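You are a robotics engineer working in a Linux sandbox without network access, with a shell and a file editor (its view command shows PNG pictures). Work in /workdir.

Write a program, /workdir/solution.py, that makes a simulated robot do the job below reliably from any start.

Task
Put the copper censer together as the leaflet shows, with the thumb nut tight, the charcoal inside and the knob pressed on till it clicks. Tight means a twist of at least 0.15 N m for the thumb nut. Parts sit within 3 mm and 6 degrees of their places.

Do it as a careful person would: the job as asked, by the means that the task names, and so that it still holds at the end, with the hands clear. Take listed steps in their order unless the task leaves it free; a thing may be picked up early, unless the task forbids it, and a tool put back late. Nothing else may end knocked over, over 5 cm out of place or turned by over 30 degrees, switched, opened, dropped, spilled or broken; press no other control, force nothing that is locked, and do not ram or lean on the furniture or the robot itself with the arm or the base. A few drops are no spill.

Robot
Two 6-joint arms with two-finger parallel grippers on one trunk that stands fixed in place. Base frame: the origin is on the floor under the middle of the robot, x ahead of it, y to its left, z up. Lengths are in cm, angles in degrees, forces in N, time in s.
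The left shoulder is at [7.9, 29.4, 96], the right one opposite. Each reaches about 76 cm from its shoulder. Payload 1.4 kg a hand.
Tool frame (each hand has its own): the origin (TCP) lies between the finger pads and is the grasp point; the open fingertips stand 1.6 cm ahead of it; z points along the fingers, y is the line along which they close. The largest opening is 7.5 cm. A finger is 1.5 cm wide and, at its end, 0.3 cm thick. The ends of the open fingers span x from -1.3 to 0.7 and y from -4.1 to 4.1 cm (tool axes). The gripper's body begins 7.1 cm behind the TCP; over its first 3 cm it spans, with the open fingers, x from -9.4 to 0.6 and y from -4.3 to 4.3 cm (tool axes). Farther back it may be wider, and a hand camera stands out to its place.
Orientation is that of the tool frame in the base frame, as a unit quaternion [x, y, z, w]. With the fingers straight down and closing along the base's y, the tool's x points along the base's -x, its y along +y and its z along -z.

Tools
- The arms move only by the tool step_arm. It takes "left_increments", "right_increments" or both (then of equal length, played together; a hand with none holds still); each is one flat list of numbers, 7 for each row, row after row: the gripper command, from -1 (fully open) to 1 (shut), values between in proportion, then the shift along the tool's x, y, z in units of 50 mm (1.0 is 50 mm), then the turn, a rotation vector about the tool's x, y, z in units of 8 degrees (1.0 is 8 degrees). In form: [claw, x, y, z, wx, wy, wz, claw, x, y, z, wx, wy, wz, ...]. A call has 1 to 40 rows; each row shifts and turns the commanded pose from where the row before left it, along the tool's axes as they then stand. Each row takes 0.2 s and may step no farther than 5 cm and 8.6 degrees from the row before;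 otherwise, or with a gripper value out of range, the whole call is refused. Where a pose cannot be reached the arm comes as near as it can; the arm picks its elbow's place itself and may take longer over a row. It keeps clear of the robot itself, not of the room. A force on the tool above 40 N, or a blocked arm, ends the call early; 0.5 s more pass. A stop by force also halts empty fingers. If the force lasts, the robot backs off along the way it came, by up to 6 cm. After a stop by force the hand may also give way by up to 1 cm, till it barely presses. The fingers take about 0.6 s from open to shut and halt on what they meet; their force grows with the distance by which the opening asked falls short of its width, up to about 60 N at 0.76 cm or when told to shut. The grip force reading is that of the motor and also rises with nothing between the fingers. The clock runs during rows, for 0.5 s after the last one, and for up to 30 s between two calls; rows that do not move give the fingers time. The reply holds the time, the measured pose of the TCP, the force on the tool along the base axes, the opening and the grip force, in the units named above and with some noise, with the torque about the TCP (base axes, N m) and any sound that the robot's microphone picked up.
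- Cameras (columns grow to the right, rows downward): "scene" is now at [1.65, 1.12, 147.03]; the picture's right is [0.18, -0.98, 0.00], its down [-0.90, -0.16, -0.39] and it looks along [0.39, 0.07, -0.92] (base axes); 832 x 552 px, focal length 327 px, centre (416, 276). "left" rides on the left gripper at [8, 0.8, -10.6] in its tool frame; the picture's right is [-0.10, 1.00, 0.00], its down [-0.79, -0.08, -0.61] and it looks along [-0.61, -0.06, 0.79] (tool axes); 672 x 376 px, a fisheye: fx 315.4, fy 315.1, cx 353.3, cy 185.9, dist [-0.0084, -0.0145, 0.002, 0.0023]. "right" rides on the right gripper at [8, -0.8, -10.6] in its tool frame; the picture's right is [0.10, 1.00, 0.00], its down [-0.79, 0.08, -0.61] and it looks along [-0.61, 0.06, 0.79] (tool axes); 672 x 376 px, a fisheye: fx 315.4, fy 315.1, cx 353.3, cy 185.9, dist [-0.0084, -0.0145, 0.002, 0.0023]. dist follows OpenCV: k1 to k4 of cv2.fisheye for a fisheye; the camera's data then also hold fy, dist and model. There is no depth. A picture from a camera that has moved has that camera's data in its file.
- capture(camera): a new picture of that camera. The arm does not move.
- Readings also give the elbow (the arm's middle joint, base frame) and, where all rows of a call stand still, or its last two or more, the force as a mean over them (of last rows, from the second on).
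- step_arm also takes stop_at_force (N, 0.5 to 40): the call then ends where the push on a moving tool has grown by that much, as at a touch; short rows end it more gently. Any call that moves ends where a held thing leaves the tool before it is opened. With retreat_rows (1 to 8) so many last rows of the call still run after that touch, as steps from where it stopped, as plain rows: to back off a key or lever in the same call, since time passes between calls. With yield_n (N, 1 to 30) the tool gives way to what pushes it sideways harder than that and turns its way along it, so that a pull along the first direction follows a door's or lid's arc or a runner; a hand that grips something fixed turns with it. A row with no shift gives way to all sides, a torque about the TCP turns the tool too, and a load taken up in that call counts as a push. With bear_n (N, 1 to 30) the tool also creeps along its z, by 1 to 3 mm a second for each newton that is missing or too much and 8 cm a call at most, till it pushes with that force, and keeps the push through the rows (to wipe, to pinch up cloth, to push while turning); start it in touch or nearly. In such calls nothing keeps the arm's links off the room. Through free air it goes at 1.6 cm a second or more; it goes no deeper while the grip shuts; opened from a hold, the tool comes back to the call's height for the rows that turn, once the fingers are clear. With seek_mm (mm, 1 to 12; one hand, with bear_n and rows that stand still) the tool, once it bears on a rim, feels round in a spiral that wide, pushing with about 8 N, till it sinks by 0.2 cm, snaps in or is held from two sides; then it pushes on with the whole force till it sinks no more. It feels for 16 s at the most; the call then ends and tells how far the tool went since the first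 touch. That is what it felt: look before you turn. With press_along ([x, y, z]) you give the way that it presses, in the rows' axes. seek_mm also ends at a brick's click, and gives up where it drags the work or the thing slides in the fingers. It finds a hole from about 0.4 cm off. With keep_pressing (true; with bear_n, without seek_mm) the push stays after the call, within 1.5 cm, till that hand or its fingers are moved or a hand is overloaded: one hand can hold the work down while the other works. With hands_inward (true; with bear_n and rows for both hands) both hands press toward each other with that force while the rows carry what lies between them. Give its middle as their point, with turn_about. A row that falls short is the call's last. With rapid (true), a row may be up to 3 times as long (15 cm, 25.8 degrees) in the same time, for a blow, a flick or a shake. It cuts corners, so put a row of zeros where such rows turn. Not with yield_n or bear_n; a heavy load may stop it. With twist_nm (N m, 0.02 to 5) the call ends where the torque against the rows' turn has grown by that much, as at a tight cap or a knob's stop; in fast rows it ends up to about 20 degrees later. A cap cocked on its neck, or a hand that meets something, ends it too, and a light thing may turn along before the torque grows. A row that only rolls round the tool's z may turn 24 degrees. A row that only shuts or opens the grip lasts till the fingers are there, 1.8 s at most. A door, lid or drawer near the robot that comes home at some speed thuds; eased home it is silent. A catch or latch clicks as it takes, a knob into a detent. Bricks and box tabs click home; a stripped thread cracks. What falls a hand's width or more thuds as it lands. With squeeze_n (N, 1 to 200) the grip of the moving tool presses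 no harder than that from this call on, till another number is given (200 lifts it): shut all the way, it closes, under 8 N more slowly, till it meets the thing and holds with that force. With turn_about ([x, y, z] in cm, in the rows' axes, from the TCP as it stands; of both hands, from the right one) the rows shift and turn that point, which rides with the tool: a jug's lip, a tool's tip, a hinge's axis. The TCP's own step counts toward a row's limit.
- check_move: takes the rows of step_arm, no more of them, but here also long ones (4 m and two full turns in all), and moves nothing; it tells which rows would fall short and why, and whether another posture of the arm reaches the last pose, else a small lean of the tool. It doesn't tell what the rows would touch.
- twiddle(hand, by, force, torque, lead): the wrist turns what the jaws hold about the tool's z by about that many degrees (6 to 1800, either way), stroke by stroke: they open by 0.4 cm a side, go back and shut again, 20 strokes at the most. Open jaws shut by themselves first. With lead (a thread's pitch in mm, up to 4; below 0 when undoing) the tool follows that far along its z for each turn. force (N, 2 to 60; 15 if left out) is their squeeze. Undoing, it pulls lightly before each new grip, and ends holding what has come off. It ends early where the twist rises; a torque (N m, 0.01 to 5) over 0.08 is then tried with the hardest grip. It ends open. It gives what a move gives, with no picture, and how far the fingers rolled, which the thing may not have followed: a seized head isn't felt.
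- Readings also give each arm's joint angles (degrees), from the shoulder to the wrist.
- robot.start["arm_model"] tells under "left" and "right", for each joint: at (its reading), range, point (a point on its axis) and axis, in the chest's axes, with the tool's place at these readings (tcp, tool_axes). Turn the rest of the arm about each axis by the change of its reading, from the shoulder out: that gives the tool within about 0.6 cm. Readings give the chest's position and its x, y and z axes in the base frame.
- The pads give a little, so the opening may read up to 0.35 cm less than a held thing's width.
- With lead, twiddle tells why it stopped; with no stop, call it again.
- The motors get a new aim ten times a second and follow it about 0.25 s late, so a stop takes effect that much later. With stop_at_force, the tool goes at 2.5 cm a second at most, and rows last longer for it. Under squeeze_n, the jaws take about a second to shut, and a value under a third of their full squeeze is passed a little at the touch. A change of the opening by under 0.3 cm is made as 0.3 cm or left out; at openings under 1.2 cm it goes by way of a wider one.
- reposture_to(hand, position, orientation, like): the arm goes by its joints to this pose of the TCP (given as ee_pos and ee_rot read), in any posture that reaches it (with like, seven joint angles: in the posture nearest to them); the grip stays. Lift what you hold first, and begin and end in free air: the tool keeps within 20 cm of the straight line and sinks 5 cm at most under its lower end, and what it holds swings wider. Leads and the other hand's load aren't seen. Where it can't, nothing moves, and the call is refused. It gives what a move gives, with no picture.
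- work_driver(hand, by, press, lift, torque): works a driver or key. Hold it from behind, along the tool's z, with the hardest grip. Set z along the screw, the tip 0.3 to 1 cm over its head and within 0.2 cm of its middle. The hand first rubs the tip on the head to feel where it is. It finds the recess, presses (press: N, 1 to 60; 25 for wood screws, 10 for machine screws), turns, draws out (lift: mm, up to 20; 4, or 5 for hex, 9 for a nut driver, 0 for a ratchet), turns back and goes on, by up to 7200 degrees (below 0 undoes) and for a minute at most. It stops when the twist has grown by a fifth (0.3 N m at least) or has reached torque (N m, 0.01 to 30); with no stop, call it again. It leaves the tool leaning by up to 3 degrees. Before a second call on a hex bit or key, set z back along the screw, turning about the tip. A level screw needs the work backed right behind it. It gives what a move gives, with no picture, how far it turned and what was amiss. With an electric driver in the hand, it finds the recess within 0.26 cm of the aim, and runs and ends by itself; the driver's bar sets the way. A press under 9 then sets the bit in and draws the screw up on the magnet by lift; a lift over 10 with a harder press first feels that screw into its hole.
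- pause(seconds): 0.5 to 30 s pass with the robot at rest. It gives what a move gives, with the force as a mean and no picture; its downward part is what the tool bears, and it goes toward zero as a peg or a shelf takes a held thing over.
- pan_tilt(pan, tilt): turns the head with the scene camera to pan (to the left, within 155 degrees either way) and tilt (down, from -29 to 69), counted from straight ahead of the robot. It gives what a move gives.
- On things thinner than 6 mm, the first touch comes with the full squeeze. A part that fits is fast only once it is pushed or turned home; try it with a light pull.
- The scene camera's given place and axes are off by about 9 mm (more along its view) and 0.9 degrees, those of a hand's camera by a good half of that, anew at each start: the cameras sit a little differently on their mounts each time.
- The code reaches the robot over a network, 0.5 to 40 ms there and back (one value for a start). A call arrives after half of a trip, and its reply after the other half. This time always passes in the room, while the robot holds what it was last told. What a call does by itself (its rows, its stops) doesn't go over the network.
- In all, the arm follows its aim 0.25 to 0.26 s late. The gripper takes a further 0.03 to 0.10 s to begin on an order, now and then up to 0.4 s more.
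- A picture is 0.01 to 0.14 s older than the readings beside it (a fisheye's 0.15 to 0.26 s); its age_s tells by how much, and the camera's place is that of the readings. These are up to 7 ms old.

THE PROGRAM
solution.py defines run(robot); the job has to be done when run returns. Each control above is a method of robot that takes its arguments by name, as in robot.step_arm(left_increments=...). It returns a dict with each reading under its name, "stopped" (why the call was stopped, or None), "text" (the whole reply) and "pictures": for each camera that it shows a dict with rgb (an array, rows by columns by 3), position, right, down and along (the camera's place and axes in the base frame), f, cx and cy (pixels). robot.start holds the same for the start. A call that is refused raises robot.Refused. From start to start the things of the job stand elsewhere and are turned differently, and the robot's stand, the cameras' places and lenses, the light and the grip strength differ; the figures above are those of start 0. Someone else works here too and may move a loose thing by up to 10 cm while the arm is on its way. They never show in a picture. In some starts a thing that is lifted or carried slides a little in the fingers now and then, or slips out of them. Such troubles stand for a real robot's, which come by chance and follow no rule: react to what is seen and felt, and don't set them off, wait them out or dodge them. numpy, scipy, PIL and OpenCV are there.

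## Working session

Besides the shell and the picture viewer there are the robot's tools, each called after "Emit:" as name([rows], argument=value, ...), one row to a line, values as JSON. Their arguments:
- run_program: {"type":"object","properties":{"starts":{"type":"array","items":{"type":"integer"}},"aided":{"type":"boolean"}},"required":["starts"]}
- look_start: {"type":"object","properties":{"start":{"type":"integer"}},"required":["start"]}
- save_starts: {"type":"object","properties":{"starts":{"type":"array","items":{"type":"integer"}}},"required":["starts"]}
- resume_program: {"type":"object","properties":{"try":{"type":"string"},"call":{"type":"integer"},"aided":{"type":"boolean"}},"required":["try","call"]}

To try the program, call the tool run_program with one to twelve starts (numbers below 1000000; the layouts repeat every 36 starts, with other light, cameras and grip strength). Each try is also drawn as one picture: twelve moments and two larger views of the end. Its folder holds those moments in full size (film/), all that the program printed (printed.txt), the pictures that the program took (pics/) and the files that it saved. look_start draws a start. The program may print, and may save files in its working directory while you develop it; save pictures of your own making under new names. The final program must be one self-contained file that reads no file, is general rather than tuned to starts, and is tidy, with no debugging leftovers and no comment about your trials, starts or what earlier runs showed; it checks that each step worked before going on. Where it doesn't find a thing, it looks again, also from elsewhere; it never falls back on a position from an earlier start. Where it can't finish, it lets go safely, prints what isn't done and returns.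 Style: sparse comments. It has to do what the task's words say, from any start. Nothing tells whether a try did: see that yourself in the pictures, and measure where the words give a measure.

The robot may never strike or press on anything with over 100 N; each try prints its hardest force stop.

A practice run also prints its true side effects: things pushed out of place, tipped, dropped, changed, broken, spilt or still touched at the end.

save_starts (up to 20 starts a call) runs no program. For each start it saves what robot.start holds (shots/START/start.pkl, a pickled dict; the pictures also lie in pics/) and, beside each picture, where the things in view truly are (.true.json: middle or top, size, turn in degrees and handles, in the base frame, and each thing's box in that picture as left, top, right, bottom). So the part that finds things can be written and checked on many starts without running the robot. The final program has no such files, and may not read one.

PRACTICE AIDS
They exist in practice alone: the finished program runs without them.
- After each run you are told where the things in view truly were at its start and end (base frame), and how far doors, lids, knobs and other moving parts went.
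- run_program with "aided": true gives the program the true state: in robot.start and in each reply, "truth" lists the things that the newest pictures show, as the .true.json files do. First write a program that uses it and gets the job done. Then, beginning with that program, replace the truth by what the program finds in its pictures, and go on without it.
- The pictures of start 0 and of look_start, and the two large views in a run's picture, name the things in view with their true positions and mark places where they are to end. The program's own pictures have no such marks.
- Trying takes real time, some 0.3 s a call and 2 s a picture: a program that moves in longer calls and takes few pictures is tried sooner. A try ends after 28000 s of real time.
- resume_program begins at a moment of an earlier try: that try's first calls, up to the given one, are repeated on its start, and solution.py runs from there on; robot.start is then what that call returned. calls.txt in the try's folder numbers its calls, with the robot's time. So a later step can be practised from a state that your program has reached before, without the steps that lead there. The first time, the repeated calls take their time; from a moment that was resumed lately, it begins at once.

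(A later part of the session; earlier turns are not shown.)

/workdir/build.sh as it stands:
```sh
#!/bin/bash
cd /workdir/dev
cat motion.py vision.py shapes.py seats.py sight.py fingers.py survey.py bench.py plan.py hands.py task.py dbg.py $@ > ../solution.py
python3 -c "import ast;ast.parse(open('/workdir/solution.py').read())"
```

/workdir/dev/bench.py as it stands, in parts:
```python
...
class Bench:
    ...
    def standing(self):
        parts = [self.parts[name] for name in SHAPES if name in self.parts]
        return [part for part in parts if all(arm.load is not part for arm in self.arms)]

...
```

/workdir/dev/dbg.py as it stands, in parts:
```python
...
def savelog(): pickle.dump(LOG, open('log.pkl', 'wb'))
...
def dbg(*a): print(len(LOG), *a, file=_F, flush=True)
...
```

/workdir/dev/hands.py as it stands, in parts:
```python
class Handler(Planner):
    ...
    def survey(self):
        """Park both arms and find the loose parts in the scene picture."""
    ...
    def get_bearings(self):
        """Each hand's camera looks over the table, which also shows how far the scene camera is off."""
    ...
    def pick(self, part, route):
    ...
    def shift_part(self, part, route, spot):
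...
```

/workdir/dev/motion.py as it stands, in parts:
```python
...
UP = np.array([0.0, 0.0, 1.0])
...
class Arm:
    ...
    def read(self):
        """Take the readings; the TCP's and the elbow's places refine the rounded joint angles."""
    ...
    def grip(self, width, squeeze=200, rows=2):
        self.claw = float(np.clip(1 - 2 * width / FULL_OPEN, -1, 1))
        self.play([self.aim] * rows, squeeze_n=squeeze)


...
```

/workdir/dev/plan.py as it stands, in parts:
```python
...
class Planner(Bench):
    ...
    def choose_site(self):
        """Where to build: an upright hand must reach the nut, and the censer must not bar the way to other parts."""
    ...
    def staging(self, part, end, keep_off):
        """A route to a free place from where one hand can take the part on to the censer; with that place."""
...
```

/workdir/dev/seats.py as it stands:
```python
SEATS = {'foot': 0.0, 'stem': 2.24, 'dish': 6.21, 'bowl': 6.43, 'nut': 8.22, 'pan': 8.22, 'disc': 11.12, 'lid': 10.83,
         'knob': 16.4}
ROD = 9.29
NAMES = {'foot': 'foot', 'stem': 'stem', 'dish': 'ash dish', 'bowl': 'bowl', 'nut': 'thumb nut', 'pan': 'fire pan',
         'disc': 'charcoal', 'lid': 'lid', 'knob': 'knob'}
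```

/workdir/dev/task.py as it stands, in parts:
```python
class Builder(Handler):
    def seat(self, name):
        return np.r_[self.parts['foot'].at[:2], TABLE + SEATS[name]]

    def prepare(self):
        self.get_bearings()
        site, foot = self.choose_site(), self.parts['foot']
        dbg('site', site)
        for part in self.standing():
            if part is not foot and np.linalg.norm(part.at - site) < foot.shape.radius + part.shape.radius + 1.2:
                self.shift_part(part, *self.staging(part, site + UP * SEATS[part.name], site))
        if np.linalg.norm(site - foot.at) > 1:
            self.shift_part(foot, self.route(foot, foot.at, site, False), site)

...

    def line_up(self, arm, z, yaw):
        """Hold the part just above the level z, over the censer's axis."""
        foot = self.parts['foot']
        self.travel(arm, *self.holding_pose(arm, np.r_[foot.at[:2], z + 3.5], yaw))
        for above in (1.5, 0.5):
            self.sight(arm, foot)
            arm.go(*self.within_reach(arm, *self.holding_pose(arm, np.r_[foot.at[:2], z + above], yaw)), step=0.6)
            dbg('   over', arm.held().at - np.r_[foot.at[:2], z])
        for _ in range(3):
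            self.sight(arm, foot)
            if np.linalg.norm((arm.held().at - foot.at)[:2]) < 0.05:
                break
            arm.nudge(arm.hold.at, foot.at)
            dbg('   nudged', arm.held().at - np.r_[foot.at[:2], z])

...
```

Emit:
run_program(starts=[32], aided=true)

```text
start 32: the program ran to its end; ended at 43 s after 12 calls; force stops 0; side effects: none; picture: runs/010_start32/film.png
truly, at the start (base frame, cm): onyx censer foot middle [49.3, -2.3, 78.7], turned -26.0 degrees; turned stem middle [37.2, 25.1, 76.0], turned -97.0 degrees; brass ash dish middle [40.1, 10.9, 74.6], turned -162.0 degrees; copper bowl middle [57.2, 16.6, 76.5], turned -3.0 degrees; iron fire pan middle [41.2, -20.0, 75.6], turned 174.0 degrees; charcoal disc middle [51.2, -19.5, 74.6], turned -118.0 degrees; pierced lid middle [55.8, -30.7, 77.2], turned -43.0 degrees; thumb nut middle [34.1, -22.6, 74.7], turned -8.0 degrees; wooden knob middle [48.6, 15.1, 75.2], turned -136.0 degrees
truly, at the end (base frame, cm): onyx censer foot middle [41.3, -1.7, 78.7], turned -23.0 degrees; turned stem middle [37.2, 25.1, 76.0], turned -97.0 degrees; brass ash dish middle [40.1, 10.9, 74.6], turned -162.0 degrees; copper bowl middle [57.2, 16.6, 76.5], turned -3.0 degrees; iron fire pan middle [41.2, -20.0, 75.6], turned 174.0 degrees; charcoal disc middle [51.2, -19.5, 74.6], turned -118.0 degrees; pierced lid middle [55.8, -30.7, 77.2], turned -43.0 degrees; thumb nut middle [34.1, -22.6, 74.7], turned -8.0 degrees; wooden knob middle [48.6, 15.1, 75.2], turned -136.0 degrees; leaflet middle [74.2, -4.0, 87.3], turned -90.0 degrees
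TROUBLE the foot is not where it was
```

```bash
cd /workdir; d=$(ls -d runs/* | tail -1); echo $d; awk '/PICK stem/{f=1} f' $d/dbg.txt | grep -v search | cut -c1-300
```

```text
runs/010_start32
```

```bash
cd /workdir; python3 - <<'E'
s=open('dev/task.py').read()
a=s.index('    def prepare('); b=s.index('    def line_up')
s=s[:a]+'''    def persist(self, step, *arguments):
        """Do a step; after trouble, free the hands, look for everything anew and try again."""
        for left in range(4, -1, -1):
            try:
                return step(*arguments)
            except Trouble as trouble:
                dbg('RETRY', trouble)
                if not left or any(arm.load for arm in self.arms):
                    raise
                for arm in self.arms:
                    arm.grip(max(arm.width, 3), rows=3)
                self.survey()

    def place_foot(self):
        site, foot = self.choose_site(), self.parts['foot']
        dbg('site', site)
        for part in self.standing():
            if part is not foot and np.linalg.norm(part.at - site) < foot.shape.radius + part.shape.radius + 1.2:
                self.shift_part(part, *self.staging(part, site + UP * SEATS[part.name], site))
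        if np.linalg.norm(site - foot.at) > 1:
            self.shift_part(foot, self.route(foot, foot.at, site, False), site)

    def fetch(self, name):
        part = self.parts[name]
        route = self.route(part, part.at, self.seat(name), True)
        if not route:
            self.shift_part(part, *self.staging(part, self.seat(name), self.seat('foot')))
            route = self.route(part, part.at, self.seat(name), True)
        self.pick(part, route)
        return route.arm, route.end_yaw

'''+s[b:]
open('dev/task.py','w').write(s)
E
cat > dev/x3.py <<'E'

def run(robot):
    try:
        B = Builder(robot); B.get_bearings(); B.persist(B.place_foot)
        for n in ('stem', 'dish', 'bowl'): B.persist(B.thread, n)
    except Trouble as e: print('TROUBLE', e); dbg('TROUBLE', e)
    finally: savelog()
E
./build.sh x3.py
```

```text
(no output)
```

Emit:
run_program(starts=[32], aided=true)

```text
start 32: the program ran to its end; ended at 117 s after 68 calls; force stops 0; side effects: censer stem is still touched; picture: runs/011_start32/film.png
truly, at the start (base frame, cm): onyx censer foot middle [49.3, -2.3, 78.7], turned -26.0 degrees; turned stem middle [37.2, 25.1, 76.0], turned -97.0 degrees; brass ash dish middle [40.1, 10.9, 74.6], turned -162.0 degrees; copper bowl middle [57.2, 16.6, 76.5], turned -3.0 degrees; iron fire pan middle [41.2, -20.0, 75.6], turned 174.0 degrees; charcoal disc middle [51.2, -19.5, 74.6], turned -118.0 degrees; pierced lid middle [55.8, -30.7, 77.2], turned -43.0 degrees; thumb nut middle [34.1, -22.6, 74.7], turned -8.0 degrees; wooden knob middle [48.6, 15.1, 75.2], turned -136.0 degrees
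truly, at the end (base frame, cm): onyx censer foot middle [39.6, -3.9, 78.7], turned -20.0 degrees; turned stem middle [40.2, -4.5, 85.3], turned -134.0 degrees; brass ash dish middle [40.1, 10.9, 74.6], turned -162.0 degrees; copper bowl middle [57.2, 16.6, 76.5], turned -3.0 degrees; iron fire pan middle [41.2, -20.0, 75.6], turned 174.0 degrees; charcoal disc middle [51.2, -19.5, 74.6], turned -118.0 degrees; pierced lid middle [55.8, -30.7, 77.2], turned -43.0 degrees; thumb nut middle [34.1, -22.6, 74.7], turned -8.0 degrees; wooden knob middle [48.6, 15.1, 75.2], turned -136.0 degrees; leaflet middle [74.2, -4.0, 87.3], turned -90.0 degrees
TROUBLE stuck
```

```bash
cd /workdir; d=$(ls -d runs/* | tail -1); echo $d; awk '/PICK stem/{f=1} f' $d/dbg.txt | grep -v search | cut -c1-300
```

```text
runs/011_start32
34 PICK stem (15, 0, np.float64(-8.361641570681396), np.float64(-45.32031101084429)) left
34 travel right [ 20. -50. 100.] z 87.4248213467875 margin 0.1 24
35    at [ 0.29 -0.03  0.27] [-0.5  -0.68 -0.93] sag [-0.21 -0.51  0.5  -0.24  0.11 -0.99]
35 travel left [37.27 25.4  83.24] z 83.23592582628906 margin 3.3 21
36    at [ 0.04 -0.52 -0.02] [-0.83 -0.31 -2.42] sag [-0.24 -0.03  0.19 -0.15  0.17  0.84]
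37    fit [ 0.27  0.56 -0.09] [-0.4  -0.24  0.22] foot:0.84 stem:0.97 dish:0.93 bowl:0.92
37 LOOK left p [37.57 25.45 83.13] shift [0.2  0.23 0.43] twist [-2.85  0.83  0.59] foot[ 0.11 -0.51] stem[0.24 0.23] dish[ 0.18 -0.08] bowl[ 0.3  -0.11] 
39    fit [-0.04 -0.02  0.01] [-0.26  0.05 -0.21] foot:0.86 stem:0.98 dish:0.90 bowl:0.95
39 LOOK left p [37.01 25.45 80.08] shift [0.16 0.22 0.44] twist [-2.84  0.53  0.44] foot[ 0.22 -0.51] stem[0.29 0.25] dish[ 0.24 -0.01] bowl[ 0.36 -0.06] 
41    fit [ 0.03  0.   -0.03] [ 0.26 -0.2   0.29] foot:0.72 stem:0.97 dish:0.95 bowl:0.79
41 LOOK left p [37.24 25.28 78.32] shift [0.2  0.22 0.42] twist [-3.    0.87  0.66] foot[-0.01 -0.5 ] stem[0.2  0.25] dish[ 0.11 -0.06] bowl[ 0.29 -0.17] 
41    miss [ 0.09 -0.1   0.06]
44    miss [ 0.04 -0.04 -0.13]
45    width 2.73 moved [ 0.03 -0.04 -0.14]
46    lift [-0.31 -0.04 -0.02] [-0.18 -0.11 -0.23 -0.22  0.2   0.21]
47    hold 1.0 [ 0.07 -0.02 -0.08] [ 0.63  0.38 -0.16]
47    fit [0.   0.   0.02] [ 0.23 -0.06 -0.  ] foot:0.87 dish:0.89
47 LOOK left p [36.88 25.31 80.12] shift [0.2  0.22 0.43] twist [-3.02  1.1   0.61] foot[ 0.   -0.51] dish[ 0.08 -0.09] held stem at [36.96 25.28 76.05] up [0.07 0.43] tilt 0.4/1 err [0.06 0.2  0.13] rel-foot est [-2.64 29.7 ] err [0.06 0.71]
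47 travel left [39.53 -4.36 90.86] z 82.11951946079128 margin 1.5 25
48    at [0.16 0.09 0.39] [ 0.25 -0.22  0.76] sag [-0.12 -0.38  0.89 -1.09  0.2   0.21]
49    hold 1.0 [ 0.01 -0.   -0.02] [ 0.12 -0.02 -0.03]
49    fit [-0.29 -0.7  -0.2 ] [ 0.17 -0.2  -0.28] foot:0.95 bowl:0.94 nut:0.95 pan:1.00 lid:0.90
49 LOOK left p [39.4  -4.97 91.05] shift [-0.1  -0.47  0.23] twist [-3.05  1.3   0.28] foot[0.08 0.24] bowl[0.49 0.15] nut[-0.13  0.19] pan[-0.12  0.06] lid[ 0.04 -0.36] held stem at [39.48 -4.98 87.  ] up [-0.53 -0.36] tilt 0.6/1 err [0.07 0.21 0.18] rel-foot est [-0.2  -1.32] err [-0.02 -0.03]
50    over [ 0.14 -0.01  0.67]
51    hold 0.98 [ 0.   -0.   -0.01] [ 0.1   0.14 -0.02]
51    fit [-0.11  0.03 -0.2 ] [ 0.37  0.03 -0.25] foot:0.91 bowl:0.86 nut:0.84 pan:1.00 disc:1.00 lid:0.92
51 LOOK left p [39.66 -3.62 87.81] shift [-0.21 -0.44  0.02] twist [-2.76  1.49 -0.01] foot[0.18 0.26] bowl[0.51 0.11] nut[-0.05  0.15] pan[-0.02  0.03] disc[ 0.19 -0.23] lid[ 0.28 -0.56] held stem at [39.71 -3.61 83.77] up [-0.03 -0.33] tilt 0.3/2 err [0.   0.38 0.06] rel-foot est [-0.08  0.03] err
52    over [0.11 0.1  0.41]
53    hold 0.99 [0.   0.   0.01] [-0.24 -0.12  0.06]
53    fit [ 0.01 -0.01  0.03] [-0.19 -0.16 -0.01] foot:0.92 bowl:0.85 nut:0.86 pan:1.00 disc:1.00 lid:0.90
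53 LOOK left p [39.86 -3.52 87.77] shift [-0.2  -0.45  0.06] twist [-3.01  1.46 -0.01] foot[0.16 0.29] bowl[0.46 0.11] nut[-0.07  0.23] pan[-0.05  0.06] disc[ 0.18 -0.21] lid[ 0.27 -0.54] held stem at [39.92 -3.56 83.72] up [ 0.02 -0.04] tilt 0.0/1 err [0.02 0.44 0.01] rel-foot est [0.15 0.05] err [
58    nudged [-0.04  0.03  0.2 ]
59    hold 0.99 [ 0.    0.   -0.01] [ 0.08  0.02 -0.02]
59    fit [ 0.    0.02 -0.02] [-0.04  0.   -0.02] foot:0.95 bowl:0.84 nut:0.83 pan:1.00 disc:1.00 lid:0.94
59 LOOK left p [39.71 -3.5  87.52] shift [-0.2  -0.43  0.03] twist [-3.04  1.43 -0.03] foot[0.15 0.28] bowl[0.43 0.09] nut[-0.07  0.18] pan[-0.05  0.03] disc[ 0.19 -0.25] lid[ 0.32 -0.62] held stem at [39.72 -3.55 83.48] up [0.5  0.46] tilt 0.7/1 err [0.04 0.36 0.06] rel-foot est [-0.02  0.06] err [
61    nudged [-0.01 -0.02  0.22]
62    hold 0.99 [-0.01 -0.    0.01] [ 0.14 -0.1  -0.04]
62    fit [0.   0.01 0.01] [ 0.   -0.02 -0.01] foot:0.93 bowl:0.85 nut:0.89 pan:1.00 disc:1.00 lid:0.90
62 LOOK left p [39.72 -3.56 87.56] shift [-0.2  -0.42  0.04] twist [-3.05  1.44 -0.05] foot[0.14 0.27] bowl[0.39 0.09] nut[-0.06  0.16] pan[-0.05  0.02] disc[ 0.2  -0.27] lid[ 0.32 -0.62] held stem at [39.74 -3.64 83.51] up [0.25 0.67] tilt 0.7/1 err [ 0.05  0.38 -0.  ] rel-foot est [-0.   -0.01] er
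62 CHECKPOINT
63    down [ 0.21 -0.3   0.24] lead [-0.33 -0.79  0.66 -1.43 -0.63 -0.65]
64    down [ 0.49 -0.59  0.19] lead [-0.32 -0.67  1.2  -1.25 -0.56 -0.59]
65    down [ 0.5  -0.56  0.06] lead [-0.3  -0.53  1.55 -1.71 -0.58 -0.62]
66    down [ 0.49 -0.57  0.01] lead [-0.31 -0.11  1.6  -1.95 -0.55 -0.59]
67    down [ 0.55 -0.62 -0.01] lead [-0.3   0.19  1.89 -2.25 -0.57 -0.62]
68    hold 0.93 [0.01 0.   0.01] [-0.31 -0.02  0.08]
68    fit [-0.01  0.01  0.1 ] [-0.01  0.1   0.  ] foot:0.90 bowl:0.85 nut:0.80 pan:1.00 lid:0.92
68 LOOK left p [40.17 -4.05 87.42] shift [-0.2  -0.41  0.14] twist [-2.98  1.36 -0.03] foot[0.18 0.24] bowl[0.41 0.06] nut[-0.04  0.14] pan[-0.01 -0.01] lid[ 0.35 -0.68] held stem at [40.28 -4.24 83.37] up [-0.8   2.11] tilt 2.3/1 err [0.05 0.33 0.05] rel-foot est [ 0.5  -0.58] err [-0.13  0.09]
68 RETRY stuck
68 TROUBLE stuck
```

```bash
cd /workdir; ls; wc -l dev/*.py; cat build.sh
```

```text
build.sh
dev
pics
runs
shots
solution.py
start0
   74 dev/base.py
  141 dev/bench.py
   87 dev/bundle.py
   57 dev/dbg.py
   24 dev/errmodel.py
   49 dev/fingers.py
   49 dev/fingfit.py
  176 dev/hands.py
   72 dev/lib.py
   13 dev/looks.py
    3 dev/mkres.py
   17 dev/mont.py
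  230 dev/motion.py
  196 dev/motion_old.py
  167 dev/plan.py
   29 dev/plantest.py
   20 dev/plot.py
    5 dev/seats.py
   20 dev/shapes.py
  125 dev/sight.py
   55 dev/survey.py
   70 dev/task.py
  168 dev/vision.py
   37 dev/x1.py
   38 dev/x2.py
    7 dev/x3.py
 1929 total
#!/bin/bash
cd /workdir/dev
cat motion.py vision.py shapes.py seats.py sight.py fingers.py survey.py bench.py plan.py hands.py task.py dbg.py $@ > ../solution.py
python3 -c "import ast;ast.parse(open('/workdir/solution.py').read())"
```

```bash
cd /workdir; cat dev/motion.py
```

```text
from collections import namedtuple

import numpy as np
import cv2
from scipy.spatial.transform import Rotation

TABLE = 74.0
UP = np.array([0.0, 0.0, 1.0])
MOVING = [0, 1, 3, 4, 5, 6]
PLAY = np.array([0.5, 1.1, 0.8, 1.05, 1.0, 1.0])
GIVE = np.array([0, 0.009, 0.005, 0.02, 0.03, 0.03])
FULL_OPEN = 7.5


def turn(v):
    return cv2.Rodrigues(np.asarray(v, float))[0]


def turn_of(R):
    return Rotation.from_matrix(R).as_rotvec()


def unit(v):
    return v / np.linalg.norm(v, axis=-1, keepdims=True)


def eased(rows):
    """Shares of a move, one for each row, slow at both ends."""
    n = int(1.4 * rows) + 1
    u = np.arange(1, n + 1) / n
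    return 0.25 * u + 0.75 * u * u * (3 - 2 * u)


def attitude(yaw, lean, bank=0.0):
    """Fingers down, then leaning by `lean` degrees toward the heading `yaw`."""
    R = Rotation.from_euler('ZXY', [yaw, bank, -lean], degrees=True).as_matrix()
    return R @ np.diag([-1.0, 1.0, -1.0])


class Trouble(Exception):
    pass


class Arm:
    """One arm. Poses are true ones, as far as its camera tells; moves make up for the play in each joint."""

    def __init__(self, link, name):
        self.link, self.name = link, name
        model = link.state['arm_model'][name]
        chest = np.array(link.state['chest position'], float)
        self.zero = np.array(model['at'])[MOVING]
        self.limits = np.array(model['range'])[MOVING]
        self.points = np.array(model['point'])[MOVING] + chest
        self.axes = unit(np.array(model['axis'])[MOVING])
        self.tcp = np.array(model['tcp']) + chest
        self.tool = Rotation.from_matrix(np.array(model['tool_axes']).T).as_matrix()
        self.base = self.points[0, :2]
        self.side = 1 if self.base[1] > 0 else -1
        self.claw = -1.0
        self.shift, self.twist, self.sag = np.zeros(3), np.zeros(3), np.zeros(6)
        self.doubt = np.diag(np.r_[[0.5] * 3, [0.05] * 3] ** 2)
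        self.load = self.hold = self.style = self.mount = self.grey = None
        self.read()
        self.aim, self.seen_from = self.q.copy(), self.p

    def chain(self, q):
        """The tool's pose as the motors tell it, with each joint's axis and a point on that."""
        R, t, axes, points = np.eye(3), np.zeros(3), [], []
        for a, p, d in zip(self.axes, self.points, np.radians(q - self.zero)):
            axes.append(R @ a)
            points.append(R @ p + t)
            Q = turn(a * d)
            t, R = t + R @ (p - Q @ p), R @ Q
        return R @ self.tcp + t, R @ self.tool, np.array(axes), np.array(points)

    def jacobian(self, q):
        p, R, axes, points = self.chain(q)
        return p + self.shift, turn(self.twist @ axes[3:]) @ R, np.vstack([np.cross(axes, p - points).T, axes.T])

    def fk(self, q):
        p, R, axes, _ = self.chain(q)
        return p + self.shift, turn(self.twist @ axes[3:]) @ R

    def ik(self, p, R, q=None, spare=0.0):
        """Joint angles for a pose, or None where it is out of reach."""
        q = np.array([-self.side * self.heading(p), 25, 90, 55, 90, 0] if q is None else q, float)
        weight = np.array([1, 1, 1, 20, 20, 20.0])
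        low, high = self.limits[:, 0] + 2 + spare, self.limits[:, 1] - 2 - spare
        low[2] = 24 + 2 * spare
        for _ in range(25):
            p0, R0, J = self.jacobian(q)
            e, J = np.r_[p - p0, turn_of(R @ R0.T)] * weight, J * weight[:, None]
            if np.abs(e).max() < 2e-3:
                return q
            d = np.degrees(np.linalg.solve(J.T @ J + 0.05 * np.eye(6), J.T @ e))
            q = np.clip(q + d * min(1, 25 / np.abs(d).max()), low, high)
        return None

    def heading(self, p):
        return np.degrees(np.arctan2(p[1] - self.base[1], p[0] - self.base[0]))

    def read(self):
        """Take the readings; the TCP's and the elbow's places refine the rounded joint angles."""
        s, n = self.link.state, self.name
        q = np.array(s[n + '_joint angles'])[MOVING]
        p, R, axes, points = self.chain(q)
        elbow = np.zeros((3, 6))
        elbow[:, :2] = np.cross(axes[:2], points[2] - points[:2]).T
        read = Rotation.from_quat(s[n + '_ee_rot']).as_matrix()
        A = np.vstack([np.cross(axes, p - points).T / 0.01, axes.T / 7e-4, elbow / 0.015, np.eye(6) / 5e-4])
        b = np.r_[(s[n + '_ee_pos'] - p) / 0.01, turn_of(read @ R.T) / 7e-4,
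                  (s[n + '_elbow'] - points[2]) / 0.015, np.zeros(6)]
        self.q = q + np.degrees(np.linalg.lstsq(A, b, rcond=None)[0])
        self.p, self.R = self.fk(self.q)
        self.width = s[n + '_gripper_width']

    def correct(self, shift, twist):
        self.shift = self.shift + shift
        self.twist = self.twist + np.linalg.solve(self.chain(self.q)[2][3:].T, twist)
        self.p, self.R = self.fk(self.q)

    def held(self):
        return self.hold.moved(self.R, self.p)

    def play(self, aims, **options):
        """Send a list of joint aims as rows; returns why the arm stopped early, if it did."""
        for i in range(0, len(aims), 40):
            rows, (p0, R0) = [], self.chain(self.aim)[:2]
            for q in aims[i:i + 40]:
                p, R = self.chain(q)[:2]
                rows += [self.claw, *(R0.T @ (p - p0) / 5), *(np.degrees(turn_of(R0.T @ R)) / 8)]
                p0, R0, self.aim = p, R, q
            reply = self.link.call('step_arm', **{self.name + '_increments': [float(v) for v in rows]}, **options)
            if reply['stopped']:
                self.aim = self.q + self.sag
                return reply['stopped']
        return None

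    def follow(self, path, free=True, **options):
        """Run through a joint path, leading each joint by its play in the way that it goes."""
        start, path = self.q.copy(), np.array(path)
        lead = self.aim - start - self.sag
        anchor, aims = start.copy(), []
        for q in path:
            going = np.abs(q - anchor) > 0.06
            wanted = np.where(going, np.sign(q - anchor) * PLAY, np.clip(lead, -PLAY, PLAY))
            lead = lead + np.clip(wanted - lead, -2.5, 2.5)
            anchor = np.where(going, q, anchor)
            aims.append(q + self.sag + lead)
        stopped = self.play(self.in_steps(aims + aims[-1:]), **options)
        if free and not stopped:
            late = path[-1] - (path[-4] if len(path) > 3 else start)
            driven = (np.abs(late) > 0.06) & (np.abs(self.q - start) > 0.15) & (np.sign(late) == np.sign(lead))
            off = self.aim - self.q - self.sag
            self.sag = self.sag + np.where(driven, 0.7 * (path[-1] - self.q), 0.7 * (off - np.clip(off, -PLAY, PLAY)))
        return stopped

    def in_steps(self, aims):
        out, last = [], self.aim
        for q in aims:
            (p0, R0), (p1, R1) = self.fk(last), self.fk(q)
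            n = int(max(np.linalg.norm(p1 - p0) / 4.5, np.degrees(np.linalg.norm(turn_of(R0.T @ R1))) / 8)) + 1
            out += [last + (q - last) * (k + 1) / n for k in range(n)]
            last = q
        return out

    def line(self, p, R, step, q=None):
        """Joint path along a straight line, eased at both ends; None where part of it is out of reach."""
        q = self.q if q is None else q
        p0, R0 = self.fk(q)
        w = turn_of(R @ R0.T)
        path = []
        for u in eased(max(np.linalg.norm(p - p0) / step, np.degrees(np.linalg.norm(w)) / (2.0 + step))):
            q = self.ik(p0 + u * (p - p0), turn(u * w) @ R0, q)
            if q is None:
                return None
            path.append(q)
        return path

    def sweep(self, goal, step=3.0, q=None):
        """Joint path straight in the joints."""
        q = self.q if q is None else q
        rows = max(np.linalg.norm(self.fk(goal)[0] - self.fk(q)[0]) / step, np.abs(goal - q).max() / (2.0 + step))
        return [q + u * (goal - q) for u in eased(rows)]

    def go(self, p, R=None, step=1.5, **options):
        path = self.line(np.asarray(p, float), self.R if R is None else R, step)
        if path is None:
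            raise Trouble(f'the {self.name} arm cannot reach {np.round(p, 1)}')
        return self.follow(path, **options)

    def nudge(self, point, goal, within=0.04, tries=5):
        """Bring a point of the tool (tool axes) over `goal` with the wrist alone, which moves the most finely."""
        for _ in range(tries):
            now = self.p + self.R @ point
            miss = (goal - now)[:2]
            if np.linalg.norm(miss) < within:
                break
            _, _, axes, points = self.chain(self.q)
            need = np.zeros(6)
            need[3:5] = np.degrees(np.linalg.solve(np.cross(axes[3:5], now - points[3:5])[:, :2].T, miss))
            way = np.sign(need) * (np.abs(need) > 1.2 * within)
            slack = np.maximum(0.85 * PLAY - way * (self.aim - self.q - self.sag), 0)
            aim = self.aim + way * (np.minimum(np.abs(need), 2.5) + slack)
            self.play([(self.aim + aim) / 2, aim, aim])

    def push(self, way, rows=2, **options):
        """Move the aim by `way`, whatever the arm does: it gives way, so this sets how hard it presses."""
        step = np.degrees(np.linalg.solve(self.jacobian(self.q)[2], np.r_[way, 0, 0, 0]))
        return self.play([self.aim + step * (k + 1) / rows for k in range(rows)], **options)

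    def grip(self, width, squeeze=200, rows=2):
        self.claw = float(np.clip(1 - 2 * width / FULL_OPEN, -1, 1))
        self.play([self.aim] * rows, squeeze_n=squeeze)


class Link:
    """The robot, with its newest readings."""

    def __init__(self, robot):
        self.robot, self.state, self.arms = robot, robot.start, []
        self.arms = [Arm(self, 'left'), Arm(self, 'right')]

    def call(self, control, **arguments):
        reply = getattr(self.robot, control)(**arguments)
        if 'left_ee_pos' in reply:
            self.state = reply
            for arm in self.arms:
                arm.read()
        return reply
```

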